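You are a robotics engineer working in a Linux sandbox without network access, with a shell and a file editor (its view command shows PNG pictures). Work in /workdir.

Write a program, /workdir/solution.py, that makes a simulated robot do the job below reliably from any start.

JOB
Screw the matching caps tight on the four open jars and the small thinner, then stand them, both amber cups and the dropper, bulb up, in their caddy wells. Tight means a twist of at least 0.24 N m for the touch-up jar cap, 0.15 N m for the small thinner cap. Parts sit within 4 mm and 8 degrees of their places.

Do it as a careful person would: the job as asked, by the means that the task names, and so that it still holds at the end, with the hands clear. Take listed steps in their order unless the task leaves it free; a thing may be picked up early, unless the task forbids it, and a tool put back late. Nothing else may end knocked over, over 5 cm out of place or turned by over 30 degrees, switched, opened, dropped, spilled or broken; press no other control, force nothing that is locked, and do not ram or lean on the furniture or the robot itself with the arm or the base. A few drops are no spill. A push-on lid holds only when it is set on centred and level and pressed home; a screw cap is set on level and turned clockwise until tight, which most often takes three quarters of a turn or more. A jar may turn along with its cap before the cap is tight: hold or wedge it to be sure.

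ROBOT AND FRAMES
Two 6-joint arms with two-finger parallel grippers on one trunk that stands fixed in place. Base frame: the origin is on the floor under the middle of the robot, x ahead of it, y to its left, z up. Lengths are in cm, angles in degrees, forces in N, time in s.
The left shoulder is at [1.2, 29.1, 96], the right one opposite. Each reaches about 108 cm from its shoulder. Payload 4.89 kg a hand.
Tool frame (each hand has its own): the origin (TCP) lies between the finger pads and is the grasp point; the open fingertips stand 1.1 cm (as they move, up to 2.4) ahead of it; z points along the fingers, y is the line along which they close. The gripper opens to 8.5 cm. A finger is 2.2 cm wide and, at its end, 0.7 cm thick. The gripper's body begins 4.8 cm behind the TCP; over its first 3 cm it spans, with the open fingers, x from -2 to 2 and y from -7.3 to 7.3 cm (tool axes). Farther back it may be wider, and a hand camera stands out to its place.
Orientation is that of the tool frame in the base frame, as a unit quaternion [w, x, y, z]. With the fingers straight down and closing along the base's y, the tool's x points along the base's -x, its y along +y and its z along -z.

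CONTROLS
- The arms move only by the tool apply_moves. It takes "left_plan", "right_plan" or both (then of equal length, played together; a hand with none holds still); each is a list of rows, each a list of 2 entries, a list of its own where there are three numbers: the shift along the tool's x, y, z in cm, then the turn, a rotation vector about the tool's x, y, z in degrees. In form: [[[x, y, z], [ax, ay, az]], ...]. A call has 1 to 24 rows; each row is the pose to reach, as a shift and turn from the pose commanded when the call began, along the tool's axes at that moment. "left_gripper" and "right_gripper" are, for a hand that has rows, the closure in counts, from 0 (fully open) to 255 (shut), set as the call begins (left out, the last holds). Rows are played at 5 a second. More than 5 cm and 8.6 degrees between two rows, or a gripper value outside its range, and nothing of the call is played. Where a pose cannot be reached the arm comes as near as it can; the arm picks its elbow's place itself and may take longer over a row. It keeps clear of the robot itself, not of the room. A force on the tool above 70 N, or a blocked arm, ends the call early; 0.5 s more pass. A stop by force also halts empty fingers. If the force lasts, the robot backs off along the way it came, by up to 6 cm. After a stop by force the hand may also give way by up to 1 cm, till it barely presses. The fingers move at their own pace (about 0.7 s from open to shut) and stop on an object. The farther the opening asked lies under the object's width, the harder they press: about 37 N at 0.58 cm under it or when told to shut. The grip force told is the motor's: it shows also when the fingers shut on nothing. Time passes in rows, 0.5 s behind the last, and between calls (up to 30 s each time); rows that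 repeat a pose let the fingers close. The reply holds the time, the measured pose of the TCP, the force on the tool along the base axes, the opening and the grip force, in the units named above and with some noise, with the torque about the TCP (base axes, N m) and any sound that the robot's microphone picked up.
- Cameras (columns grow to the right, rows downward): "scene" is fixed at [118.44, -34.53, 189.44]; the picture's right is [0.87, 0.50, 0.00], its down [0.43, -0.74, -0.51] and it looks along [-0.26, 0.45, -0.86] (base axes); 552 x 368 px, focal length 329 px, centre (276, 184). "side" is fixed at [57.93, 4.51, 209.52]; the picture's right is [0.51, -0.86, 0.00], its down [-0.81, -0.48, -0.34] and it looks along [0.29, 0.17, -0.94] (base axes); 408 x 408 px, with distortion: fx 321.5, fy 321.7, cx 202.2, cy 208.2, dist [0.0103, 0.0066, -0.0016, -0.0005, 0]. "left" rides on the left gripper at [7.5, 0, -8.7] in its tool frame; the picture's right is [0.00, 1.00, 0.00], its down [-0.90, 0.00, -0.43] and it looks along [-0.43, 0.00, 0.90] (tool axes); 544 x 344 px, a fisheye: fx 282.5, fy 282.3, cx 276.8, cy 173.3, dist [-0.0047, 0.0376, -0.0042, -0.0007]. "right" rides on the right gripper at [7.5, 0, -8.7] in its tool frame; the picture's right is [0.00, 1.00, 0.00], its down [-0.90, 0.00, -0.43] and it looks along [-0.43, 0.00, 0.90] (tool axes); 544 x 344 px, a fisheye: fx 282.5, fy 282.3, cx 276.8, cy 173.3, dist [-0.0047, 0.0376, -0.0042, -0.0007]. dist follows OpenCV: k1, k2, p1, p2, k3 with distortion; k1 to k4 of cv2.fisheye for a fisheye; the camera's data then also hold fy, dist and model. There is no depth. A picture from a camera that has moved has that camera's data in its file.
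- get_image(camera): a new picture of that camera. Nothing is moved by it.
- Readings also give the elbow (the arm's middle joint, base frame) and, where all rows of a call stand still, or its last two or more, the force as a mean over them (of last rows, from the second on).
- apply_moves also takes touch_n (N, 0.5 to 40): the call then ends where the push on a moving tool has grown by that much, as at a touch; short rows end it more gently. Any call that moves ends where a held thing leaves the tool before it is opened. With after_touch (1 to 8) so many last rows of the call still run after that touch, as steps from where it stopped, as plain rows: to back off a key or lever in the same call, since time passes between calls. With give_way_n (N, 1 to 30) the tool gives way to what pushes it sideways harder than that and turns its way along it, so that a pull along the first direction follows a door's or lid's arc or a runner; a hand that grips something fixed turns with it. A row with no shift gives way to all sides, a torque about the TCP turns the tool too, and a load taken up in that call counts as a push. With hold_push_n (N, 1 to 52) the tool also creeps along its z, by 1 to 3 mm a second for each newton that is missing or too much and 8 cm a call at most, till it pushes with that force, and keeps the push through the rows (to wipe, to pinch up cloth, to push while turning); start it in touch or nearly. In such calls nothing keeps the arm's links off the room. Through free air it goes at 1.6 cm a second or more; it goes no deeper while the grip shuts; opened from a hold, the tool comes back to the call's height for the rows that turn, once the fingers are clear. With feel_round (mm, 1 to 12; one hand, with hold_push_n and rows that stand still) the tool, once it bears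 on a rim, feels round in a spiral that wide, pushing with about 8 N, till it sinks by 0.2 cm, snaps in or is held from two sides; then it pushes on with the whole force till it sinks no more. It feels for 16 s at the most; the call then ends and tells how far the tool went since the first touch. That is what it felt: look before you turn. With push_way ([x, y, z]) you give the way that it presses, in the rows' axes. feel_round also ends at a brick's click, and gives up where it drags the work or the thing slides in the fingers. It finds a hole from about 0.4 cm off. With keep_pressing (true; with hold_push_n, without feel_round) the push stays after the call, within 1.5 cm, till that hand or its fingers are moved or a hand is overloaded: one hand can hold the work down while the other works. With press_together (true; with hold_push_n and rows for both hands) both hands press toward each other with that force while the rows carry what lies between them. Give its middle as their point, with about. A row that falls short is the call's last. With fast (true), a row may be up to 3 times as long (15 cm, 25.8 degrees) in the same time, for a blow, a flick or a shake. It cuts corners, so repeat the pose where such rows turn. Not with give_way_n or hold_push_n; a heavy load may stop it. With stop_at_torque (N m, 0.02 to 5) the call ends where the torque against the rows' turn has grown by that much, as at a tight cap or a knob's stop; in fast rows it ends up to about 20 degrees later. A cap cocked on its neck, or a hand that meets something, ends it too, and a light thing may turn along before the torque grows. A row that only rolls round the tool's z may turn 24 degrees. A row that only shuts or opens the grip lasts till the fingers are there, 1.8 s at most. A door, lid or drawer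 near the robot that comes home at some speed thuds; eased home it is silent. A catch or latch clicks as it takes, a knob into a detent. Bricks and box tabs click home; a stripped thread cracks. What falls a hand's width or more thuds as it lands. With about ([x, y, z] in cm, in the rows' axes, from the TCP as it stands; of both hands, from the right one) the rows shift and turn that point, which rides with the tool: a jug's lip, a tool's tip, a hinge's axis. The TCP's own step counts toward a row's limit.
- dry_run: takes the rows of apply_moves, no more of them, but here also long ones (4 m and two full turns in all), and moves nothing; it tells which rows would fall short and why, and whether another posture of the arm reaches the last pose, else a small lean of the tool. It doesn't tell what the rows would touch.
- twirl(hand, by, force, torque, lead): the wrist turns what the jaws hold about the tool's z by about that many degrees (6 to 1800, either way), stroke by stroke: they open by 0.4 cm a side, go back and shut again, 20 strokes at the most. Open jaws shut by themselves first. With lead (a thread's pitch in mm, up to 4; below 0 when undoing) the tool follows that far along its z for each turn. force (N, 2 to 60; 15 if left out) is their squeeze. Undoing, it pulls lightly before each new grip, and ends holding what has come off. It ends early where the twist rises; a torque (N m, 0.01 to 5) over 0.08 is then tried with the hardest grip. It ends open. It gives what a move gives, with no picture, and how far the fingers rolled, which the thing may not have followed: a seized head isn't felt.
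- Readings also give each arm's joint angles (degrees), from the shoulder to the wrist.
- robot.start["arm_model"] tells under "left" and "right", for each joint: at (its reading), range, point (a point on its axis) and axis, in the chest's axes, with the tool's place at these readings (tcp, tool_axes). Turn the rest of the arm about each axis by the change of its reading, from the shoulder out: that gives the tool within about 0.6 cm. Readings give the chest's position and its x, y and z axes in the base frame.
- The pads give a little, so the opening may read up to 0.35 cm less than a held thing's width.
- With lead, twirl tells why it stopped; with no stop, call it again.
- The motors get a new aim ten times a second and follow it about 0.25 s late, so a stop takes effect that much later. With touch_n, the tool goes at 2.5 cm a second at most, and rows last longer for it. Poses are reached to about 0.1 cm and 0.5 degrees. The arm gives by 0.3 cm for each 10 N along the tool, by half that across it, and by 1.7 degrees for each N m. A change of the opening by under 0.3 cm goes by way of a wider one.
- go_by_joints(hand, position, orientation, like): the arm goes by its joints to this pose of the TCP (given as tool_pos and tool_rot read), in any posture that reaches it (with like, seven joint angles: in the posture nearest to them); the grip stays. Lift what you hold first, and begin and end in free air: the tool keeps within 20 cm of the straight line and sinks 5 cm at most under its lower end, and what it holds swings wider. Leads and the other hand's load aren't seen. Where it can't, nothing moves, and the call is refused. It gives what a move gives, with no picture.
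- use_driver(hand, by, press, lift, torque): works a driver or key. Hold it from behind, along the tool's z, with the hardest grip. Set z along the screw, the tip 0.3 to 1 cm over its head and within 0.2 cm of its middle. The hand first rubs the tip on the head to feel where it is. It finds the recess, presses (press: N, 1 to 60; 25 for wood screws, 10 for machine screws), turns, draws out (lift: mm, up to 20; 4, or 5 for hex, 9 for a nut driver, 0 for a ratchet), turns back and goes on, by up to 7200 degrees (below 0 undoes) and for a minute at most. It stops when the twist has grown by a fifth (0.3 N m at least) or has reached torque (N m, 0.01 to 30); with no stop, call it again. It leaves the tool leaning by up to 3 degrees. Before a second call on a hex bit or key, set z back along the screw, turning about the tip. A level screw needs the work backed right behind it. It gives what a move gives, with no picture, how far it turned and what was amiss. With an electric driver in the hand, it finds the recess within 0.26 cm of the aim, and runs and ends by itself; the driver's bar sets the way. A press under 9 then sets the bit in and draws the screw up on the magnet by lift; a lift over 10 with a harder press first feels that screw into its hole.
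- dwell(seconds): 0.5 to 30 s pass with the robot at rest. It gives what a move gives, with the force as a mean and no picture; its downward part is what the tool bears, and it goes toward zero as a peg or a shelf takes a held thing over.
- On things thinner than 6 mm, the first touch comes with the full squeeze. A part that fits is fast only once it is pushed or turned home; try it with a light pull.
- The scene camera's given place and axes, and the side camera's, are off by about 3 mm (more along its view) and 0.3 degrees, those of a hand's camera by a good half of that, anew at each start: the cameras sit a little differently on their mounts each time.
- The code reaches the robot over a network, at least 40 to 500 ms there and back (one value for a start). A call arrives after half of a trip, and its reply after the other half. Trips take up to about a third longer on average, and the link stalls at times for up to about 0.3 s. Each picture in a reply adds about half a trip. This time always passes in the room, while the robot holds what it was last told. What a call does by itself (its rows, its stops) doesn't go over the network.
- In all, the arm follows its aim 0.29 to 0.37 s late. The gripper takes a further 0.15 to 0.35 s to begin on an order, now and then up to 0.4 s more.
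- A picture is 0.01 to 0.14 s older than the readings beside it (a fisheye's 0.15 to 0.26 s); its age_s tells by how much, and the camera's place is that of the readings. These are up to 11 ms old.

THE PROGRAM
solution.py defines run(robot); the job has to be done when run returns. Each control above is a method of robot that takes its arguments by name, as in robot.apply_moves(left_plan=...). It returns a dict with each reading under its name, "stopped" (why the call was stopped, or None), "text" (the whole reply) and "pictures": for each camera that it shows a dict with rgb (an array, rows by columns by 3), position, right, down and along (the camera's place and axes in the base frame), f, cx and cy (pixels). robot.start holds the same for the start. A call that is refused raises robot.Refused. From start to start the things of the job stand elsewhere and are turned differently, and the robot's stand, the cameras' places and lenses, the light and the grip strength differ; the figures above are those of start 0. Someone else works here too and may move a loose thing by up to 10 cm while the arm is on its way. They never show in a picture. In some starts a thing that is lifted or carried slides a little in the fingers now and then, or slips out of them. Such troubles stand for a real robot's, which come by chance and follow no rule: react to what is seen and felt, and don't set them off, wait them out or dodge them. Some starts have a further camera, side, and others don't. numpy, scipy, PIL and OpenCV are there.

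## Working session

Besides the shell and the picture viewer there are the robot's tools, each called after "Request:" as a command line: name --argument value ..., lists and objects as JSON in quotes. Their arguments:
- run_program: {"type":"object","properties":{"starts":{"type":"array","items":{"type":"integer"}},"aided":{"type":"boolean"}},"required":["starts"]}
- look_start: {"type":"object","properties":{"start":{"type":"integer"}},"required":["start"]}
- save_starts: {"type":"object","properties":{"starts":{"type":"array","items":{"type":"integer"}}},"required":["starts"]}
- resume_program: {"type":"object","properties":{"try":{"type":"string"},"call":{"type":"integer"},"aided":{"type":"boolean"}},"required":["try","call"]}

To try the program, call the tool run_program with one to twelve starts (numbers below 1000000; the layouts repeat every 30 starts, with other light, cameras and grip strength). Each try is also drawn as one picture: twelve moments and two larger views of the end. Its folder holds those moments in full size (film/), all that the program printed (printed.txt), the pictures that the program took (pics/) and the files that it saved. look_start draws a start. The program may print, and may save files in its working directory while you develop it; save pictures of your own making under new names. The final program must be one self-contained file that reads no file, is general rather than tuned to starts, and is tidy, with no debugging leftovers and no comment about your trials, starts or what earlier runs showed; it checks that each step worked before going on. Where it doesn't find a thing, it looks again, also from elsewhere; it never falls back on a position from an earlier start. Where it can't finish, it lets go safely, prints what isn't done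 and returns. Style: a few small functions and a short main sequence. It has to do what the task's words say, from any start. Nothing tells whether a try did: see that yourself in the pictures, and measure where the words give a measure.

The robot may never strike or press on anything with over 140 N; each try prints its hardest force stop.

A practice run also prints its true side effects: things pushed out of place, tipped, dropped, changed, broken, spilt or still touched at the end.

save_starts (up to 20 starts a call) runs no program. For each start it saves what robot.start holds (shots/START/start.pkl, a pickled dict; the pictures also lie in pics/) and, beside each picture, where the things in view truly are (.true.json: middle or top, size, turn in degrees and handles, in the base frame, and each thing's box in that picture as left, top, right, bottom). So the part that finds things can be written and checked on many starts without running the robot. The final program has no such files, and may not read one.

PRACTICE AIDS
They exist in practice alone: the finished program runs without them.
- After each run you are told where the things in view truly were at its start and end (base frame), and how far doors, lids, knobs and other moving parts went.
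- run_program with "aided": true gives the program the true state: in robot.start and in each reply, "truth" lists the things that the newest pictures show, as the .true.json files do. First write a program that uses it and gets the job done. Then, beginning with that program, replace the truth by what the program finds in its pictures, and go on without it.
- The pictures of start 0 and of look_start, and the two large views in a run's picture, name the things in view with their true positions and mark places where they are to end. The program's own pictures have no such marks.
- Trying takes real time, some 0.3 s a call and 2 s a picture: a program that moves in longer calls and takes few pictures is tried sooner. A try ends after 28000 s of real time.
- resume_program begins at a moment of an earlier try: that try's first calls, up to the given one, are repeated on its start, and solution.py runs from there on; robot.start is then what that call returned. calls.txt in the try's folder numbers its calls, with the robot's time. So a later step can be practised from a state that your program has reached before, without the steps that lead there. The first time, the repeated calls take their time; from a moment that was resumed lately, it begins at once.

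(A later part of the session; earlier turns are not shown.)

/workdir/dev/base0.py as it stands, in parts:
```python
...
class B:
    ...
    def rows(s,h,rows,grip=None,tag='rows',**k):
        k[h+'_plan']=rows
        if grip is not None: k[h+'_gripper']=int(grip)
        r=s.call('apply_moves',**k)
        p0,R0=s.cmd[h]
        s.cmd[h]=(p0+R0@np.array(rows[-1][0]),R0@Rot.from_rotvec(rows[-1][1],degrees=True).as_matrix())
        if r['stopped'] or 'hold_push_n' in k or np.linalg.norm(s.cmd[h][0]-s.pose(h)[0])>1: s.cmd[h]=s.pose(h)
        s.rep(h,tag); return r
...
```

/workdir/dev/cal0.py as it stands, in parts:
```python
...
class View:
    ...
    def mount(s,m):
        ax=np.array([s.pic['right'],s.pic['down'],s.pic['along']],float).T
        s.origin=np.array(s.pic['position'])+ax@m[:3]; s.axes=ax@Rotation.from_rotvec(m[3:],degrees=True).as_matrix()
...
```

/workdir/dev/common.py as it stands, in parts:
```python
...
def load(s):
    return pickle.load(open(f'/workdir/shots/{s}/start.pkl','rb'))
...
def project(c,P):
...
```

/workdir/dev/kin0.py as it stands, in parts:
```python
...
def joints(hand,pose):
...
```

```bash
cd /workdir; cat > /tmp/an.py <<'E'
import sys,re; sys.path.insert(0,'/workdir/dev')
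from kin0 import *
for s in (118,28):
  prev=None
  for l in open(f'/workdir/runs/008_start{s}/log.txt'):
    m=re.match(r'go e\[(.*?)\] t(\S+) rt\S+ left p\[(.*?)\] F\[(.*?)\]',l)
    if not m: continue
    e=np.array(m[1].split(),float); p=np.array(m[3].split(),float); F=np.array(m[4].split(','),float); c=p-e
    qc=joints('left',c)[0]
    d=p[:2]-[6,42]; u=d/np.linalg.norm(d); v=np.array([-u[1],u[0]])
    if prev is not None and np.abs(F).max()<2.5:
        dc=c-prev[0]
        print(m[2].rjust(5),'move r,t,z',np.round([dc[:2]@u,dc[:2]@v,dc[2]],2),'dq',np.round((qc-prev[1])[:4],2),'err r,t,z',np.round([e[:2]@u,e[:2]@v,e[2]],2),'STOP' if 'stopped' in l else '')
    prev=c,qc
  print()
E
python /tmp/an.py | head -75
```

```text
  4.1 move r,t,z [  0.    0.  -12.8] dq [ 0.    7.15  6.8  13.95] err r,t,z [-0.01  0.3  -0.12] 
  5.3 move r,t,z [ 0.01 -0.3   0.12] dq [ 0.22 -0.07 -0.05 -0.13] err r,t,z [-0.08  0.11 -0.05] 
  6.5 move r,t,z [ 0.07  0.19 -0.07] dq [-0.13  0.15 -0.17 -0.03] err r,t,z [-0.04  0.03 -0.11] 
  7.7 move r,t,z [ 0.   0.  -2.5] dq [0.   1.82 0.58 2.4 ] err r,t,z [-0.12  0.1   0.1 ] 
  9.9 move r,t,z [0. 0. 0.] dq [-0.  0. -0.  0.] err r,t,z [-0.12  0.09  0.08] 
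 11.7 move r,t,z [-0.08  0.11 15.25] dq [ -0.09  -9.04  -7.15 -16.19] err r,t,z [0.08 0.45 0.09] 
 13.9 move r,t,z [-7.3  14.89 -4.  ] dq [-12.09  -9.7   23.26  13.56] err r,t,z [-0.3   0.24  0.01] 
 15.3 move r,t,z [ 0.14  0.05 -5.5 ] dq [-0.02  4.06  2.26  6.32] err r,t,z [-0.05  0.11 -0.07] 
 16.5 move r,t,z [ 0.05 -0.11  0.07] dq [ 0.1   0.   -0.13 -0.13] err r,t,z [-0.03  0.18 -0.02] 
 17.6 move r,t,z [-0.02 -0.07 -0.05] dq [0.05 0.02 0.05 0.07] err r,t,z [-0.01  0.1  -0.06] 
 19.7 move r,t,z [ 0.   0.  -2.5] dq [0.   1.99 0.82 2.8 ] err r,t,z [-0.03 -0.06  1.66] STOP
 21.4 move r,t,z [-0.03 -0.06  1.66] dq [ 0.04 -1.37 -0.45 -1.82] err r,t,z [0. 0. 0.] 
 24.5 move r,t,z [-0.    0.23  2.32] dq [-0.19 -1.77 -0.88 -2.65] err r,t,z [-0.07  0.07 -0.48] 
 26.2 move r,t,z [ 0.09  0.03 -1.5 ] dq [-0.01  1.23  0.4   1.63] err r,t,z [-0.06  0.14 -0.55] 
 27.4 move r,t,z [ 0.06 -0.14  0.55] dq [ 0.12 -0.35 -0.34 -0.68] err r,t,z [-0.11  0.03 -0.51] 
 28.5 move r,t,z [ 0.05  0.1  -0.04] dq [-0.08  0.08 -0.08  0.  ] err r,t,z [-0.16  0.1  -0.47] 
 30.7 move r,t,z [ 0.   0.  -2.5] dq [0.   1.95 0.86 2.81] err r,t,z [-0.09  0.    1.17] STOP
 32.3 move r,t,z [-0.09  0.    1.17] dq [-0.02 -1.04 -0.16 -1.17] err r,t,z [0. 0. 0.] 
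 35.5 move r,t,z [-0.02  0.03  2.32] dq [-0.02 -1.77 -0.87 -2.68] err r,t,z [ 0.03 -0.14 -0.56] 
 36.6 move r,t,z [ 0.09  0.03 -1.5 ] dq [-0.01  1.23  0.4   1.63] err r,t,z [-0.04 -0.11 -0.56] 
 37.8 move r,t,z [0.04 0.11 0.56] dq [-0.08 -0.37 -0.3  -0.68] err r,t,z [-0.04 -0.01 -0.62] 
 39.0 move r,t,z [-0.01 -0.1   0.06] dq [ 0.08 -0.05 -0.01 -0.06] err r,t,z [-0.01 -0.08 -0.59] 
 41.2 move r,t,z [-0.  -0.  -2.5] dq [0.   1.95 0.87 2.81] err r,t,z [-0.05 -0.03  1.06] STOP
 42.8 move r,t,z [-0.05 -0.03  1.06] dq [ 0.01 -0.91 -0.2  -1.08] err r,t,z [-0.01 -0.01  0.01] 
 46.0 move r,t,z [0.02 0.02 2.32] dq [-0.   -1.73 -0.95 -2.71] err r,t,z [-0.07  0.2  -0.53] 
 47.1 move r,t,z [ 0.19  0.07 -1.5 ] dq [-0.03  1.34  0.2   1.54] err r,t,z [-0.09  0.1  -0.46] 
 48.4 move r,t,z [ 0.09 -0.1   0.46] dq [ 0.1  -0.24 -0.37 -0.61] err r,t,z [-0.03  0.08 -0.41] 
 49.6 move r,t,z [-0.06  0.03 -0.05] dq [-0.03 -0.04  0.15  0.12] err r,t,z [ 0.03  0.05 -0.35] 
 51.8 move r,t,z [ 0.   0.  -2.5] dq [0.   1.95 0.85 2.8 ] err r,t,z [0.02 0.01 1.26] STOP
 53.4 move r,t,z [0.02 0.01 1.26] dq [-0.01 -0.99 -0.41 -1.36] err r,t,z [0. 0. 0.] 
 56.6 move r,t,z [-0.05  0.07  2.33] dq [-0.06 -1.8  -0.83 -2.66] err r,t,z [-0.34  0.14 -0.43] 
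 57.8 move r,t,z [ 0.14  0.05 -1.5 ] dq [-0.02  1.28  0.3   1.58] err r,t,z [-0.28  0.15 -0.47] 
 58.9 move r,t,z [ 0.28 -0.15  0.47] dq [ 0.17 -0.03 -0.77 -0.8 ] err r,t,z [-0.17  0.1  -0.51] 
 60.1 move r,t,z [-0.11  0.06  0.04] dq [-0.06 -0.15  0.21  0.06] err r,t,z [-0.12  0.09 -0.55] 
 62.3 move r,t,z [ 0.   0.  -2.5] dq [0.   1.93 0.86 2.79] err r,t,z [-0.11  0.02  1.15] STOP
 63.9 move r,t,z [-0.11  0.02  1.15] dq [-0.04 -1.05 -0.09 -1.11] err r,t,z [-0.01 -0.    0.  ] 
 67.0 move r,t,z [-0.06  0.07  2.34] dq [-0.06 -1.82 -0.8  -2.65] err r,t,z [-0.08  0.07 -0.52] 
 68.2 move r,t,z [-0.19 -0.07 -1.5 ] dq [0.03 0.9  0.99 1.89] err r,t,z [ 0.   -0.04 -0.39] 
 70.0 move r,t,z [-0.  -0.  -2.5] dq [0.   1.97 0.82 2.79] err r,t,z [0.03 0.09 1.66] STOP
 71.6 move r,t,z [0.03 0.09 1.66] dq [-0.07 -1.3  -0.55 -1.82] err r,t,z [0. 0. 0.] 
 88.3 move r,t,z [0. 0. 0.] dq [0. 0. 0. 0.] err r,t,z [-0.5   0.24 -0.96] STOP
 96.5 move r,t,z [0. 0. 0.] dq [0. 0. 0. 0.] err r,t,z [ 0.06  0.   -0.26] 

  3.7 move r,t,z [  0.    0.  -12.8] dq [ 0.    7.15  6.8  13.95] err r,t,z [ 0.02 -0.18  0.1 ] 
  4.7 move r,t,z [-0.01  0.18 -0.1 ] dq [-0.13  0.05  0.06  0.12] err r,t,z [-0.06 -0.12  0.08] 
  5.7 move r,t,z [ 0.07 -0.06  0.02] dq [ 0.05  0.08 -0.19 -0.11] err r,t,z [-0.03 -0.07  0.07] 
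  6.7 move r,t,z [ 0.   0.  -2.5] dq [0.   1.83 0.57 2.39] err r,t,z [-0.13 -0.08  0.11] 
  8.7 move r,t,z [0. 0. 0.] dq [0. 0. 0. 0.] err r,t,z [-0.13 -0.08  0.06] 
 10.3 move r,t,z [-0.06 -0.12 15.38] dq [  0.08  -9.11  -7.24 -16.34] err r,t,z [-0.13  0.    0.21] 
 12.4 move r,t,z [-7.15 14.95 -5.4 ] dq [-12.11  -8.55  23.62  15.07] err r,t,z [-0.14 -0.01  0.09] 
 13.6 move r,t,z [ 0.  0. -5.] dq [0.   3.66 2.12 5.78] err r,t,z [-0.06 -0.25  0.01] 
 14.6 move r,t,z [ 0.06  0.25 -0.01] dq [-0.19  0.07 -0.12 -0.04] err r,t,z [-0.01 -0.16  0.03] 
 15.6 move r,t,z [-0.04 -0.08 -0.02] dq [ 0.06 -0.03  0.1   0.07] err r,t,z [ 0.02 -0.09  0.05] 
 16.7 move r,t,z [-0.  -0.  -2.5] dq [0.   2.03 0.73 2.77] err r,t,z [ 0.02 -0.11  2.46] STOP
 18.1 move r,t,z [ 0.02 -0.11  2.46] dq [ 0.1  -1.94 -0.86 -2.91] err r,t,z [0. 0. 0.] 
 25.9 move r,t,z [ 0. -0.  0.] dq [ 0.  0. -0. -0.] err r,t,z [ 0.12  0.   -0.05] 
 30.0 move r,t,z [ 0.    0.   -0.05] dq [0.02 0.04 0.01 0.05] err r,t,z [-0.    0.03 -0.72] 
 32.2 move r,t,z [ 0.  0. -0.] dq [0. 0. 0. 0.] err r,t,z [ 0.    0.05 -0.71] 
 40.7 move r,t,z [ 0.16  0.07 16.52] dq [  0.06  -9.66 -10.46 -19.86] err r,t,z [-0.03  0.14 -0.73] 
 44.2 move r,t,z [ -0.73 -11.37   0.  ] dq [ 8.95 -2.13  3.26  0.95] err r,t,z [-0.24  0.15 -0.66] 
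 45.2 move r,t,z [ 0.25 -0.15  0.66] dq [ 0.16  0.08 -1.12 -1.05] err r,t,z [-0.26  0.16 -0.7 ] 
 56.4 move r,t,z [0. 0. 0.] dq [0. 0. 0. 0.] err r,t,z [-0.29  0.06 -0.71] 
 58.2 move r,t,z [0. 0. 0.] dq [0. 0. 0. 0.] err r,t,z [-0.29  0.04 -0.69] 
 68.7 move r,t,z [  4.04 -12.25 -10.66] dq [10.66  9.12  1.85 10.97] err r,t,z [-0.37 -0.14 -0.65] 
 70.0 move r,t,z [ 0.23  0.19 -4.7 ] dq [-0.12  3.42  1.77  5.19] err r,t,z [-0.31 -0.11 -0.7 ] 
 71.0 move r,t,z [0.32 0.11 0.7 ] dq [-0.04 -0.12 -0.97 -1.1 ] err r,t,z [-0.33 -0.09 -0.72] 
 72.5 move r,t,z [-0. -0. -4.] dq [0.   2.97 1.42 4.39] err r,t,z [-0.34 -0.1   2.9 ] STOP
 73.9 move r,t,z [-0.34 -0.1   2.9 ] dq [ 0.03 -2.59 -0.24 -2.83] err r,t,z [0.05 0.   0.02] 
 74.9 move r,t,z [-0.05 -0.07  0.4 ] dq [ 0.04 -0.35 -0.04 -0.39] err r,t,z [0.09 0.08 0.01] 
 75.9 move r,t,z [-0.09 -0.08 -0.01] dq [ 0.05 -0.1   0.2   0.1 ] err r,t,z [0.11 0.03 0.04] 
 77.4 move r,t,z [ 0.  0. -4.] dq [-0.    3.06  1.32  4.38] err r,t,z [0.08 0.12 3.47] STOP
 78.8 move r,t,z [0.08 0.12 3.47] dq [-0.08 -2.57 -1.3  -3.88] err r,t,z [0.01 0.01 0.  ] 
 79.8 move r,t,z [-0.07 -0.11  0.54] dq [ 0.07 -0.47 -0.06 -0.53] err r,t,z [-0.06 -0.06  0.05] 
 80.8 move r,t,z [ 0.06  0.06 -0.05] dq [-0.04  0.1  -0.1   0.  ] err r,t,z [-0.   -0.09  0.09] 
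 81.8 move r,t,z [-0.05  0.03 -0.04] dq [-0.03 -0.03  0.13  0.1 ] err r,t,z [ 0.05 -0.05  0.11] 
```

```bash
cd /workdir; cat > /tmp/crops.py <<'E'
import sys; sys.path.insert(0,'/workdir/dev')
from common import *
name=sys.argv[1]; N=int(sys.argv[2]); rows=[]
for run in sorted(glob.glob('runs/006_*')):
    S=[pickle.load(open(f,'rb')) for f in sorted(glob.glob(run+'/shot*'))]
    T=pickle.load(open(run+'/start.pkl','rb'))['truth']; row=[]
    for nm in name.split(','):
      for t in [t for t in T if t['name']==nm]:
        c=[]
        for s in S:
            uv=project(s['pic'],t['centre']); d=np.linalg.norm(np.array(t['centre'])-s['pic']['position'])
            if 40<uv[0]<504 and 40<uv[1]<200: c.append((d,uv,s))
        c.sort(key=lambda x:x[0])
        for d,uv,s in ([c[0],c[-1]] if len(c)>1 else c*2)[:N]:
            r=282*4.5/d*(1.5 if 'bottle' in nm or 'dropper' in nm else 1); M=np.array([[r/80,0,uv[0]-r],[0,r/80,uv[1]-r]])
            row.append(cv2.warpAffine(s['pic']['rgb'],M,(160,160),flags=cv2.INTER_CUBIC|cv2.WARP_INVERSE_MAP))
    rows.append(row)
n=max(map(len,rows))
cv2.imwrite('/tmp/m.png',np.vstack([np.hstack(r+[np.zeros((160,160,3),np.uint8)]*(n-len(r))) for r in rows])[...,::-1])
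E
python /tmp/crops.py "touch-up jar,small thinner bottle" 2; cp /tmp/m.png /tmp/m1.png; python /tmp/crops.py "touch-up jar cap,small thinner cap" 2
```

```text
(no output)
```

View /tmp/m1.png

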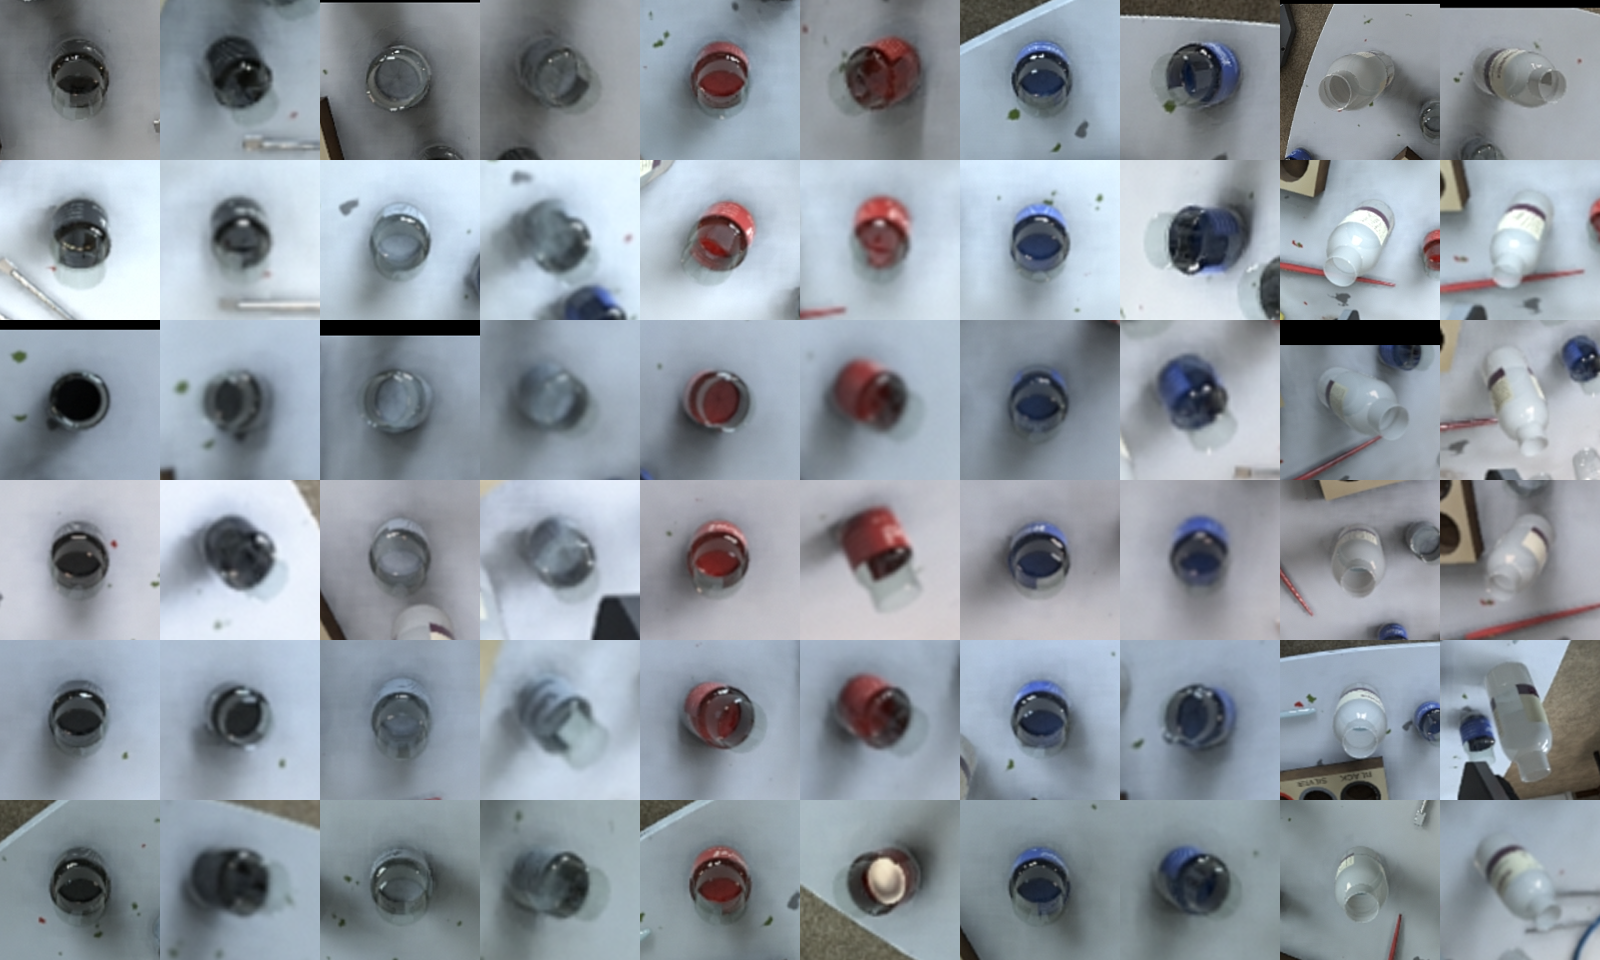

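View /tmp/m.png

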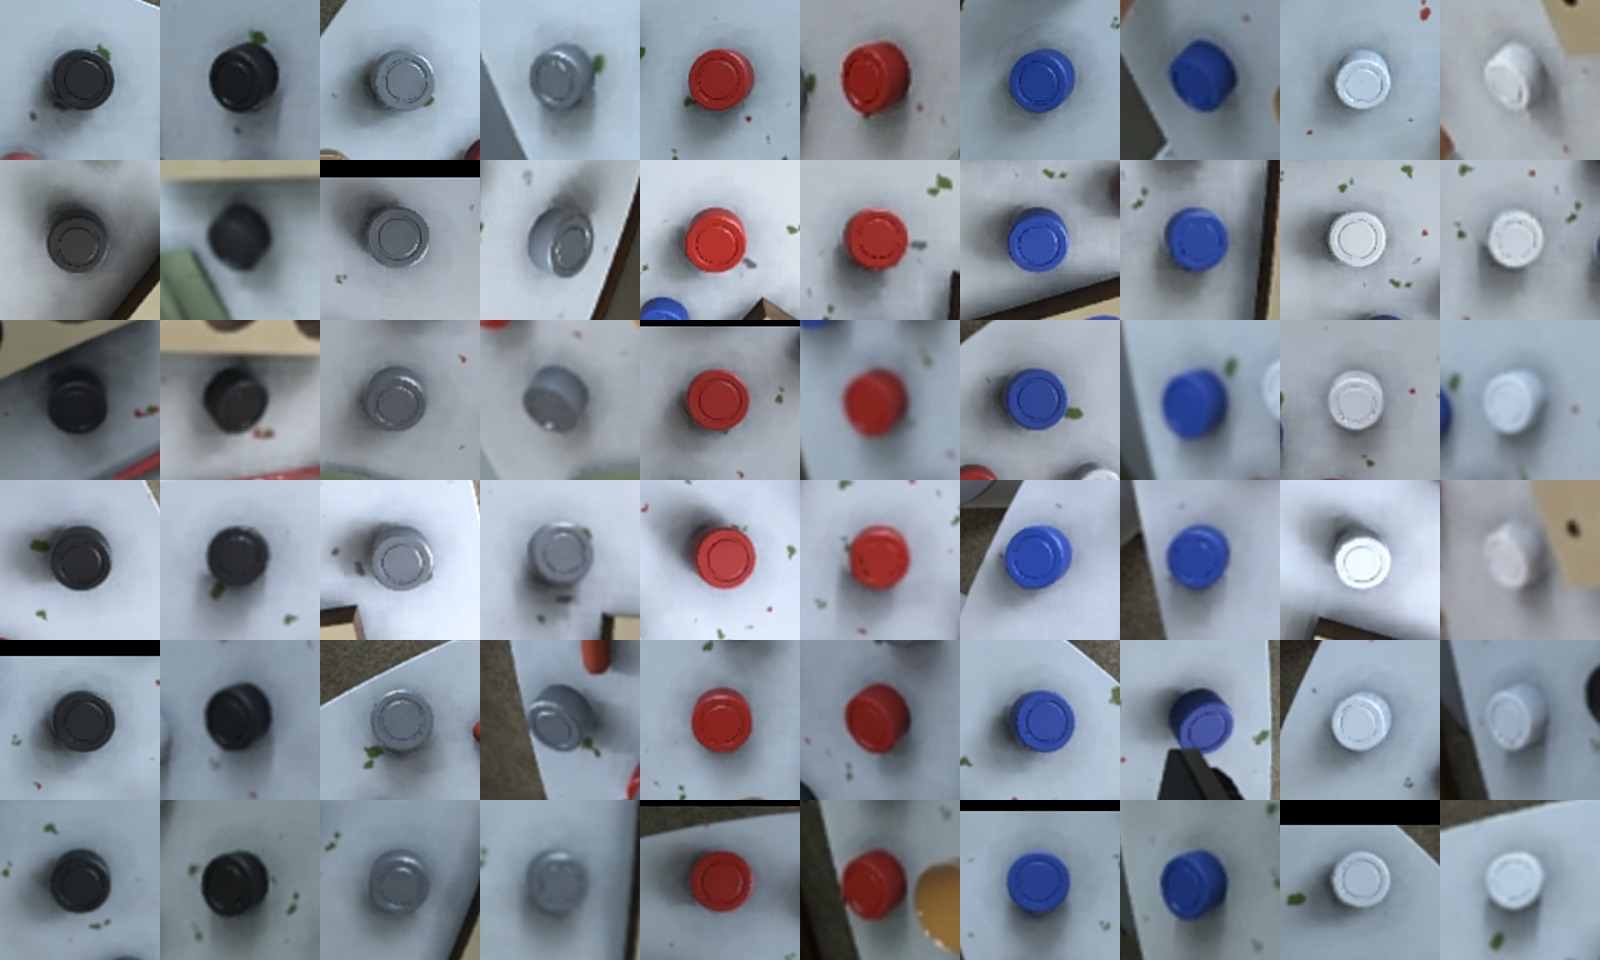

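```bash
cd /workdir; cat > dev/vis0.py <<'E'
import numpy as np, cv2
from scipy.spatial.transform import Rotation
from scipy.optimize import least_squares
FINGER_ROW=198
class View:
    def __init__(self, picture, mount=np.zeros(6)):
        self.picture = picture
        self.rgb = cv2.GaussianBlur(picture['rgb'].astype(np.float32), (0, 0), 0.6)
        if picture.get('model') == 'fisheye':
            self.rgb = self.rgb[:FINGER_ROW]
        self.set_mount(mount)
    def set_mount(self, mount):
        axes = np.array([self.picture[k] for k in ('right', 'down', 'along')], float).T
        self.origin = np.array(self.picture['position']) + axes @ mount[:3]
        self.axes = axes @ Rotation.from_rotvec(mount[3:], degrees=True).as_matrix()
    def pixels(self, points):
        p = self.picture
        x, y, z = np.moveaxis((points - self.origin) @ self.axes, -1, 0)
        r = np.hypot(x, y) + 1e-9
        if p.get('model') == 'fisheye':
            t = np.arctan2(r, z)
            gain = t * np.polyval([*p['dist'][::-1], 1], t * t) / r
        else:
            gain = 1 / np.maximum(z, 1e-3)
        return np.stack([p['f'] * gain * x + p['cx'], p.get('fy', p['f']) * gain * y + p['cy']], -1)
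    def colours(self, points):
        uv = self.pixels(points).astype(np.float32).reshape(-1, points.shape[-2], 2)
        return cv2.remap(self.rgb, uv, None, cv2.INTER_LINEAR, borderValue=(np.nan,) * 3).reshape(points.shape)
def grid(centre, half, step):
    ticks = np.arange(-round(half / step), round(half / step) + 1) * step
    x, y = np.meshgrid(centre[0] + ticks, centre[1] + ticks)
    return np.stack([x, y, np.full_like(x, centre[2])], -1)
EPS=0.03
class Edges:
    """edge directions of a view, laid flat on a level plane"""
    def __init__(self, view, centre, half, step, blur):
        self.eye=view.origin; self.step=step
        points = grid(centre, half, step); self.corner=points[0,0]
        rgb = view.colours(points)
        pixel = np.linalg.norm(points - view.origin, axis=-1) / view.picture['f']
        gx, gy = (cv2.Sobel(rgb, -1, *d) / (8 * step) for d in ((1, 0), (0, 1)))
        seen = np.isfinite(gx + gy).all(-1)
        light = cv2.blur(np.nan_to_num(rgb.mean(-1),nan=100), (round(1.5 / step) | 1,) * 2) + 20
        gain = (pixel / light) ** 2 * seen
        xx, yy, xy = (np.nan_to_num((a * b).mean(-1)) * gain for a, b in ((gx, gx), (gy, gy), (gx, gy)))
        strongest = cv2.dilate(xx + yy, np.ones((round(0.4 / step) | 1,) * 2))
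        f = np.dstack([xx - yy, 2 * xy]) / (strongest + EPS ** 2)[..., None]
        self.field = cv2.GaussianBlur(np.dstack([f, seen]).astype(np.float32), (0, 0), blur / step)
    def ring(self, places, rings, n=24):
        """score of the hull of the rings for a thing at each of the places"""
        rings=np.array(rings,float)
        total=0; seen=0
        scale = (self.eye[2] - self.corner[2]) / (self.eye[2] - places[0,0,2] - rings[:, 1])
        rel=(places[...,:2]-self.eye[:2]).astype(np.float32)
        for a in np.arange(n)*2*np.pi/n:
            e=np.array([np.cos(a),np.sin(a)])
            j=(((rel@e)[...,None]+rings[:,0])*scale).argmax(-1)
            uv=((rel+rings[j,:1]*e)*scale[j][...,None]+self.eye[:2]-self.corner[:2])/self.step
            f=cv2.remap(self.field,uv.astype(np.float32),None,cv2.INTER_LINEAR)
            total=total+f[...,0]*np.cos(2*a)+f[...,1]*np.sin(2*a); seen=seen+f[...,2]
        return total/n,seen/n
def on_plane(view,p,z): return view.origin+(p-view.origin)*(z-view.origin[2])/(p[2]-view.origin[2])
def peak(score,places):
    w=np.maximum(score-0.85*score.max(),0) if score.max()>0 else np.ones_like(score)
    n,lab=cv2.connectedComponents((w>0).astype(np.uint8)); w=w*(lab==lab.flat[score.argmax()])
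    return (places*w[...,None]).sum((0,1))/w.sum(),score.max()
def fine(view,p,outlines,half=0.6,blur=0.05):
    p=np.array(p,float); hs=np.concatenate([np.array(o)[:,1] for o in outlines]); z=p[2]+hs.mean()
    q=on_plane(view,p+[0,0,hs.mean()],z); 
    size=half+3+np.linalg.norm(p[:2]-view.origin[:2])/(view.origin[2]-p[2]-hs.max())*np.ptp(hs)*.8
    e=Edges(view,q,size,0.06,blur); P=grid(p,half,0.04)
    r=[e.ring(P,o,32) for o in outlines]
    return peak(sum(x[0] for x in r)/len(r),P)+(np.mean([x[1].mean() for x in r]),)
WELLS=np.array([[-2.43,-7.23,2.25],[-2.43,-2.41,2.25],[-2.43,2.41,2.25],[-2.43,7.23,2.25],[2.78,-8.43,.45],[2.78,-4.22,1.985],[2.78,1.19,1.985],[2.78,7.01,2.25]])
def wells(c,W=WELLS):
    a=np.radians(c[3]); return np.c_[W[:,:2]@np.array([[np.cos(a),np.sin(a)],[-np.sin(a),np.cos(a)]])+c[:2],np.full(len(W),c[2])]
def calibrate(V,x):
    x=np.r_[x,np.zeros(12)]
    for half in (.9,.3):
        obs=[]
        for v,h in V:
            v.set_mount(x[4+6*h:10+6*h])
            for k,p in enumerate(wells(x)):
                q,s,seen=fine(v,p,[[(WELLS[k,2],0)]],half)
                if seen>.9 and s>.3: obs.append((v,h,k,v.pixels(q),s))
        def res(x,W=WELLS):
            for v,h in V: v.set_mount(x[4+6*h:10+6*h])
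            P=wells(x,W)
            return np.r_[np.concatenate([v.pixels(P[k])-uv for v,h,k,uv,r in obs])/0.3,x[4:]/np.tile([.25,.25,.3,.3,.3,.3],2)]
        sol=least_squares(res,x,loss='soft_l1'); x=sol.x
    return x,sol,obs,res
E
cat > dev/mkdata.py <<'E'
import sys,glob,pickle,time; sys.path.insert(0,'/workdir/dev')
from vis0 import *
np.set_printoptions(suppress=True,linewidth=200,precision=3)
COL=['black','silver','red','blue']
def label(T):
    out={}
    for nm,k in (('touch-up jar','jar'),('touch-up jar cap','cap')):
        L=[t for t in T if t['name']==nm]
        if len(L)==4:
            for c,t in zip(COL,L): out[c+' '+k]=t
    for i,t in enumerate([t for t in T if 'amber' in t['name']]): out[f'cup{i}']=t
    for nm,k in (('small thinner bottle','bottle'),('small thinner cap','white cap'),('paint dropper','dropper'),('paint caddy','caddy')):
        for t in T:
            if t['name']==nm: out[k]=t
    return out
if __name__=='__main__':
  D=[]
  for run in sorted(glob.glob('/workdir/runs/006_*')):
    fs=sorted(glob.glob(run+'/shot*')); S=[pickle.load(open(f,'rb')) for f in fs]
    T=label(pickle.load(open(run+'/start.pkl','rb'))['truth']); t=T['caddy']
    tc=np.r_[t['centre'][:2],76.4,t['yaw']+90]
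    V=[(View(s['pic']),s['cam']=='right') for s,f in zip(S,fs) if 'look' not in f]
    t0=time.time(); x,sol,obs,res=calibrate(V,tc)
    print(run[-8:],len(obs),'rms',np.sqrt(np.mean((sol.fun[:-12]*.3)**2)).round(2),'err',x[:4]-tc,'mounts',x[4:10],x[10:],round(time.time()-t0,1),[np.median([o[4] for o in obs if o[2]==k]).round(2) for k in range(8)])
    D.append(dict(run=run,x=x,T=T,shots=[(s['pic'],x[10:] if s['cam']=='right' else x[4:10],f.split('_')[-1][:-4]) for s,f in zip(S,fs)]))
  pickle.dump(D,open('/workdir/dev/data.pkl','wb'))
E
python dev/mkdata.py
```

```text
6_start0 74 rms 0.27 err [ 0.051 -0.035 -0.017 -0.325] mounts [ 0.001 -0.096  0.105 -0.496  0.172  0.192] [-0.007 -0.037 -0.106 -0.17  -0.064 -0.079] 1.1 [np.float64(0.69), np.float64(0.68), np.float64(0.64), np.float64(0.68), np.float64(0.62), np.float64(0.64), np.float64(0.65), np.float64(0.65)]
6_start1 74 rms 0.49 err [-0.041 -0.022  0.194  0.19 ] mounts [ 0.056  0.209 -0.127  0.212  0.042 -0.181] [0.098 0.248 0.033 0.399 0.202 0.054] 1.1 [np.float64(0.71), np.float64(0.72), np.float64(0.65), np.float64(0.73), np.float64(0.61), np.float64(0.63), np.float64(0.63), np.float64(0.64)]
_start13 73 rms 0.35 err [ 0.037  0.004 -0.006 -0.048] mounts [ 0.088 -0.15   0.078 -0.109  0.21   0.165] [ 0.227  0.218  0.078  0.362  0.057 -0.023] 1.1 [np.float64(0.73), np.float64(0.71), np.float64(0.68), np.float64(0.71), np.float64(0.63), np.float64(0.63), np.float64(0.62), np.float64(0.59)]
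_start16 76 rms 0.39 err [0.017 0.046 0.041 0.237] mounts [ 0.101  0.155  0.117 -0.074  0.128 -0.008] [-0.032  0.038  0.237 -0.174  0.06   0.15 ] 1.1 [np.float64(0.74), np.float64(0.72), np.float64(0.69), np.float64(0.73), np.float64(0.64), np.float64(0.64), np.float64(0.64), np.float64(0.64)]
_start19 73 rms 0.35 err [ 0.043 -0.07   0.235 -0.169] mounts [-0.172  0.462 -0.013  0.267  0.311  0.103] [-0.041  0.11  -0.221 -0.054 -0.014 -0.119] 1.1 [np.float64(0.73), np.float64(0.73), np.float64(0.67), np.float64(0.73), np.float64(0.64), np.float64(0.65), np.float64(0.65), np.float64(0.64)]
6_start9 72 rms 0.41 err [ 0.044 -0.026  0.125  0.1  ] mounts [-0.145 -0.048 -0.021  0.197  0.38   0.249] [-0.153 -0.067 -0.024  0.013  0.361  0.216] 1.1 [np.float64(0.73), np.float64(0.71), np.float64(0.67), np.float64(0.72), np.float64(0.64), np.float64(0.64), np.float64(0.64), np.float64(0.62)]
```

```bash
cd /workdir; cat > /tmp/r.py <<'E'
import sys; sys.path.insert(0,'/workdir/dev')
from mkdata import *
for run in sorted(glob.glob('/workdir/runs/006_*'))[1::2]:
    fs=sorted(glob.glob(run+'/shot*')); S=[pickle.load(open(f,'rb')) for f in fs]
    T=label(pickle.load(open(run+'/start.pkl','rb'))['truth']); t=T['caddy']
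    tc=np.r_[t['centre'][:2],76.4,t['yaw']+90]
    V=[(View(s['pic']),s['cam']=='right') for s,f in zip(S,fs) if 'look' not in f]
    x,sol,obs,res=calibrate(V,tc); r=(sol.fun[:-12]*.3).reshape(-1,2)
    for v,h in V:
        m=np.array([o[0] is v for o in obs])
        if m.any(): print(int(h),m.sum(),r[m].mean(0).round(2),r[m].std(0).round(2),v.picture['age_s'],np.round(v.origin,1))
    print([r[[o[2]==k for o in obs]].mean(0).round(2) for k in range(8)])
print({k:v for k,v in S[0]['pic'].items() if k!='rgb'})
E
python /tmp/r.py
```

```text
0 8 [-0.18  0.09] [0.13 0.12] 0.174 [ 84.1  29.5 109.8]
1 8 [-0.05  0.08] [0.13 0.08] 0.245 [ 53.2  -9.1 111.3]
0 8 [ 0.3  -0.29] [0.08 0.07] 0.162 [ 66.6   0.2 109.5]
0 8 [-0.34 -0.47] [0.11 0.08] 0.17 [62.   5.2 93.9]
0 6 [0.66 0.85] [0.16 0.14] 0.178 [ 74.5  -0.1 102.7]
0 7 [-0.1   0.31] [0.23 0.13] 0.152 [74.2  5.5 98. ]
1 8 [ 0.35 -0.04] [0.22 0.14] 0.255 [ 67.1   0.1 109.5]
1 7 [0.98 0.46] [0.11 0.2 ] 0.26 [61.9 -4.8 93.8]
1 8 [-0.81 -0.81] [0.22 0.13] 0.228 [ 74.1   0.5 102.6]
1 6 [-0.23  0.08] [0.12 0.18] 0.249 [73.9 -4.8 97.9]
[array([-0.1 , -0.24]), array([ 0.09, -0.05]), array([0.05, 0.05]), array([0.04, 0.08]), array([ 0.06, -0.17]), array([ 0.06, -0.06]), array([0.08, 0.05]), array([0.04, 0.18])]
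0 8 [-0.15  0.04] [0.09 0.08] 0.235 [ 82.1  25.4 110.4]
1 8 [-0.03  0.04] [0.08 0.06] 0.21 [ 45.   -7.1 111.2]
0 8 [ 0.27 -0.19] [0.07 0.07] 0.222 [ 59.8  -0.4 109.4]
0 8 [-0.   -0.39] [0.11 0.02] 0.222 [55.1  4.3 93.5]
0 6 [0.29 0.62] [0.15 0.08] 0.235 [ 67.4  -0.8 102.4]
0 8 [-0.41  0.25] [0.28 0.17] 0.235 [67.1  4.6 97.8]
1 8 [0.15 0.11] [0.08 0.1 ] 0.215 [ 59.8  -0.5 109.2]
1 7 [0.39 0.31] [0.15 0.12] 0.195 [54.8 -5.2 93.3]
1 8 [-0.18 -1.17] [0.14 0.1 ] 0.211 [ 67.2  -0.2 102.2]
1 7 [-0.27 -0.01] [0.14 0.08] 0.211 [66.8 -5.7 97.6]
[array([-0.01, -0.17]), array([ 0.04, -0.02]), array([-0.03,  0.03]), array([-0.05, -0.05]), array([ 0.04, -0.11]), array([ 0.06, -0.09]), array([-0.01, -0.05]), array([-0.07, -0.05])]
0 8 [-0.08  0.03] [0.19 0.1 ] 0.173 [ 75.   37.7 111.5]
1 8 [-0.05  0.04] [0.09 0.08] 0.194 [ 66.3 -10.8 111.4]
0 8 [ 0.16 -0.19] [0.06 0.05] 0.195 [ 70.5   9.1 109.5]
0 8 [-0.05 -0.49] [0.13 0.11] 0.203 [65.6 14.  93.6]
0 7 [0.19 0.89] [0.1  0.11] 0.193 [ 78.6   9.2 102.6]
0 5 [-0.45  0.33] [0.19 0.06] 0.19 [78.  14.7 97.9]
1 8 [0.23 0.08] [0.1  0.05] 0.192 [ 67.7   8.9 108.4]
1 8 [0.19 0.34] [0.09 0.06] 0.201 [65.6  4.2 93.5]
1 8 [-0.31 -1.09] [0.17 0.11] 0.188 [ 78.6   9.7 102.4]
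1 4 [-0.18 -0.1 ] [0.07 0.12] 0.212 [77.7  2.  97.2]
[array([ 0.  , -0.25]), array([ 0.04, -0.07]), array([0.04, 0.  ]), array([ 0.01, -0.06]), array([-0.04,  0.01]), array([-0.04, -0.04]), array([-0.04,  0.01]), array([-0.08,  0.03])]
{'position': array([ 75.09,  37.87, 111.5 ]), 'right': array([ 0.192,  0.981, -0.002]), 'down': array([ 0.887, -0.173,  0.428]), 'along': array([ 0.42 , -0.084, -0.903]), 'f': 282.5, 'cx': 276.8, 'cy': 173.3, 'fy': 282.3, 'dist': array([-0.005,  0.038, -0.004, -0.001]), 'model': 'fisheye', 'age_s': 0.173}
```

```bash
cd /workdir; cat > dev/prof.py <<'E'
import sys; sys.path.insert(0,'/workdir/dev')
from mkdata import *
D=pickle.load(open('/workdir/dev/data.pkl','rb'))
rs=np.arange(0.6,2.6,0.04); hs=np.arange(0,10.3,0.1)
out=[]
for kind in ('jar','silver jar','cap','white cap','cup','bottle'):
    M=np.zeros((2,len(hs),len(rs))); n=0
    H=hs[hs<{'bottle':10.3,'cup':4.5,'cap':2.5,'white cap':2.5}.get(kind,5.6)]
    for d in D:
        for nm,t in d['T'].items():
            if not (nm==kind or (kind in('jar','cap') and nm.endswith(kind) and nm[:3] not in('whi','sil')) or (kind=='cup' and nm[:3]=='cup')): continue
            p=np.r_[t['centre'][:2],74.]
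            for pic,m,tag in d['shots']:
                v=View(pic,m); uv=v.pixels(np.array([p,p+[0,0,t['size'][2]]])); rel=p-v.origin; ang=np.degrees(np.arctan2(np.hypot(*rel[:2]),-rel[2]))
                if np.linalg.norm(rel)>36 or uv[:,1].min()<30 or uv[:,1].max()>175 or ang<12 or ang>45: continue
                z=74+t['size'][2]/2; e=Edges(v,on_plane(v,p+[0,0,z-74],z),9,0.06,0.03); n+=1
                u=rel[:2]/np.hypot(*rel[:2]); a=np.arange(32)*2*np.pi/32; E=np.c_[np.cos(a),np.sin(a)]
                sc=((v.origin[2]-z)/(v.origin[2]-74-H))[:,None,None,None]
                q=((rel[:2]+rs[:,None,None]*E)[None]*sc+v.origin[:2]-e.corner[:2])/e.step
                f=cv2.remap(e.field,q.reshape(-1,32,2).astype(np.float32),None,cv2.INTER_LINEAR).reshape(len(H),len(rs),32,3)
                r=f[...,0]*np.cos(2*a)+f[...,1]*np.sin(2*a); far=E@u>0
                M[0,:len(H)]+=r[...,far].mean(-1); M[1,:len(H)]+=r[...,~far].mean(-1)
    M/=n; print(kind,n)
    im=np.hstack([M[0],np.ones((len(hs),1)),M[1],np.ones((len(hs),2))])[::-1]
    out.append(cv2.resize(np.clip(im/0.7*255,0,255).astype(np.uint8),None,fx=2.6,fy=6.5,interpolation=cv2.INTER_LINEAR))
    from scipy.ndimage import maximum_filter
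    for k,nm in enumerate(('far','near')):
        pk=np.argwhere((M[k]==maximum_filter(M[k],7))&(M[k]>0.2)); print('  ',nm,[(round(rs[j],2).item(),round(hs[i],1).item(),round(M[k,i,j],2).item()) for i,j in pk])
cv2.imwrite('/tmp/m.png',cv2.applyColorMap(np.hstack(out),cv2.COLORMAP_TURBO))
E
python dev/prof.py
```

```text
jar 51
   far [(1.6, 1.6, 0.21), (1.72, 3.0, 0.4), (1.36, 5.0, 0.26)]
   near [(2.12, 0.6, 0.21), (1.64, 0.7, 0.4), (1.64, 2.9, 0.39), (1.28, 3.2, 0.21)]
silver jar 21
   far [(1.36, 1.8, 0.21), (1.16, 2.1, 0.2), (1.68, 2.9, 0.34), (1.4, 4.8, 0.22)]
   near [(1.6, 0.0, 0.23), (2.08, 0.5, 0.25), (1.68, 3.2, 0.3)]
cap 71
   far [(1.6, 1.8, 0.55)]
   near [(1.64, 0.1, 0.51), (1.6, 2.0, 0.38)]
white cap 20
   far [(1.48, 1.6, 0.39)]
   near [(1.48, 0.1, 0.33), (1.92, 0.2, 0.23), (1.48, 1.9, 0.36)]
cup 31
   far [(2.2, 3.9, 0.48)]
   near [(1.56, 0.1, 0.4), (1.48, 1.4, 0.26), (2.16, 3.8, 0.41)]
bottle 13
   far [(1.16, 9.7, 0.26)]
   near [(2.16, 0.5, 0.29), (2.12, 2.7, 0.28), (2.16, 3.7, 0.33), (2.16, 6.4, 0.23), (1.16, 9.8, 0.22)]
```

View /tmp/m.png

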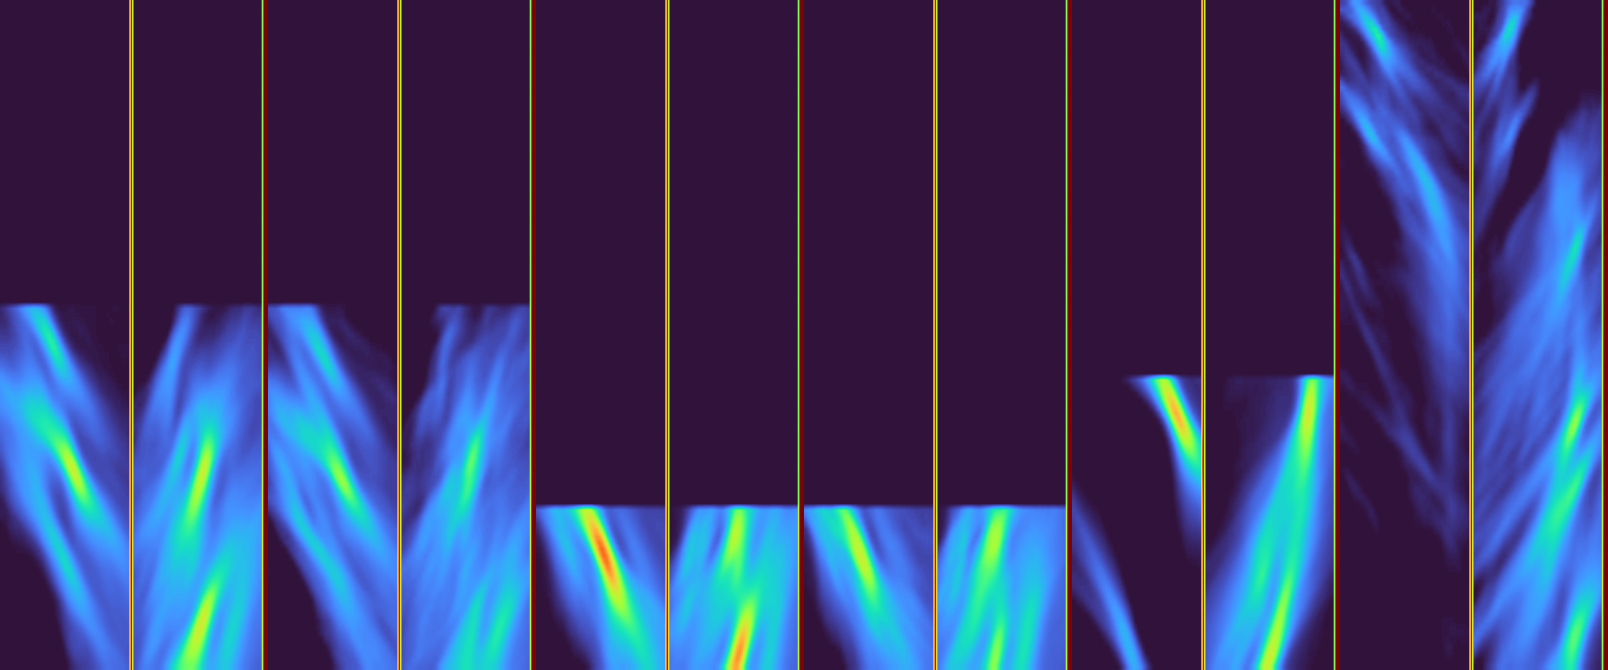

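```bash
cd /workdir; python - <<'E'
s=open('dev/vis0.py').read()
a=s.index('    def ring(self'); b=s.index('def on_plane')
s=s[:a]+'''    def match(self, places, arcs, n=24):
        """How well the arcs of a thing standing at each of the places show, and how much of them is in view."""
        away = (places[..., :2] - self.eye[:2]).astype(np.float32)
        total = seen = weight = 0
        for a in np.arange(n) * 2 * np.pi / n:
            way = np.array([np.cos(a), np.sin(a)], np.float32)
            along = away @ way
            for radius, height, side in arcs:
                scale = (self.eye[2] - self.corner[2]) / (self.eye[2] - places[0, 0, 2] - height)
                at = ((away + np.float32(radius) * way) * scale + self.eye[:2] - self.corner[:2]) / self.step
                f = cv2.remap(self.field, at.astype(np.float32), None, cv2.INTER_LINEAR)
                shown = along * side >= 0
                total = total + shown * (f[..., 0] * np.cos(2 * a) + f[..., 1] * np.sin(2 * a))
                seen, weight = seen + shown * f[..., 2], weight + shown
        return total / weight, seen / weight
ARCS={'jar':[(1.68,3.0,0),(1.66,0.7,-1),(1.38,4.9,1)],'cap':[(1.63,1.7,0),(1.65,.1,-1)],'white cap':[(1.48,1.65,0),(1.48,.1,-1)],'cup':[(2.19,3.85,0),(1.56,.1,-1)],
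 'bottle':[(1.17,9.65,0),(2.16,.5,-1),(2.16,3.7,-1)]}
'''+s[b:]
a=s.index('def fine'); b=s.index('WELLS=')
s=s[:a]+'''def fine(view,p,arcs,half=0.6,blur=0.05):
    p=np.array(p,float); hs=np.array(arcs)[:,1]; z=p[2]+hs.max()
    size=half+2.8+np.linalg.norm(p[:2]-view.origin[:2])/(view.origin[2]-z)*np.ptp(hs)*.5
    q=(on_plane(view,p+[0,0,hs.min()],z)+p+[0,0,hs.max()])/2
    e=Edges(view,q,size,0.06,blur); P=grid(p,half,0.04)
    s,seen=e.match(P,arcs,32)
    return peak(s,P)+(seen.mean(),)
'''+s[b:]
s=s.replace("[[(WELLS[k,2],0)]]","[(WELLS[k,2],0,0)]")
open('dev/vis0.py','w').write(s)
E
cat > dev/acc.py <<'E'
import sys; sys.path.insert(0,'/workdir/dev')
from mkdata import *
D=pickle.load(open('/workdir/dev/data.pkl','rb'))
def kind(nm): return nm if nm in ARCS else 'cup' if nm[:3]=='cup' else nm.split()[-1]
R={}
for d in D:
  for nm,t in d['T'].items():
    if kind(nm) not in ARCS: continue
    p=np.r_[t['centre'][:2],d['x'][2]-2.4]
    for pic,m,tag in d['shots']:
        v=View(pic,m); uv=v.pixels(np.array([p,p+[0,0,t['size'][2]]])); rel=p-v.origin; ang=np.degrees(np.arctan2(np.hypot(*rel[:2]),-rel[2]))
        if uv[:,1].min()<20 or uv[:,1].max()>180 or ang>50 or abs(uv[:,0]-277).max()>250: continue
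        q,s,seen=fine(v,p+[.3,-.3,0],ARCS[kind(nm)],1.0); e=(q-p)[:2]; u=rel[:2]/np.hypot(*rel[:2])
        R.setdefault((nm if 'silver' in nm else kind(nm),'near' if np.linalg.norm(rel)<30 and ang<32 else 'far'),[]).append((e@u,e@[-u[1],u[0]],s))
for k in sorted(R):
    r=np.array(R[k]); e=np.hypot(r[:,0],r[:,1]); print(k,len(r),'bias',np.median(r[:,0]).round(3),'err pct',np.percentile(e,[50,90,100]).round(2),'score',np.percentile(r[:,2],[0,10,50]).round(2))
E
python dev/acc.py
```

```text
('bottle', 'far') 9 bias 0.023 err pct [0.08 0.15 0.25] score [0.24 0.28 0.3 ]
('bottle', 'near') 9 bias 0.014 err pct [0.08 0.11 0.17] score [0.22 0.22 0.26]
('cap', 'far') 71 bias -0.059 err pct [0.11 0.2  0.4 ] score [0.45 0.52 0.58]
('cap', 'near') 55 bias -0.03 err pct [0.07 0.13 0.15] score [0.39 0.44 0.53]
('cup', 'far') 46 bias -0.029 err pct [0.09 0.16 0.21] score [0.42 0.48 0.55]
('cup', 'near') 22 bias -0.002 err pct [0.07 0.12 0.14] score [0.38 0.44 0.48]
('jar', 'far') 64 bias -0.108 err pct [0.14 0.23 0.35] score [0.13 0.37 0.45]
('jar', 'near') 37 bias -0.031 err pct [0.07 0.16 0.22] score [0.27 0.32 0.37]
('silver cap', 'far') 25 bias -0.035 err pct [0.13 0.21 0.22] score [0.31 0.38 0.44]
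('silver cap', 'near') 17 bias -0.04 err pct [0.1  0.15 0.53] score [0.31 0.32 0.34]
('silver jar', 'far') 27 bias -0.085 err pct [0.13 0.26 0.49] score [0.28 0.3  0.36]
('silver jar', 'near') 15 bias -0.043 err pct [0.11 0.17 0.5 ] score [0.21 0.23 0.32]
('white cap', 'far') 27 bias -0.089 err pct [0.14 0.21 0.33] score [0.3  0.38 0.46]
('white cap', 'near') 17 bias -0.016 err pct [0.1  0.14 0.16] score [0.38 0.41 0.46]
```

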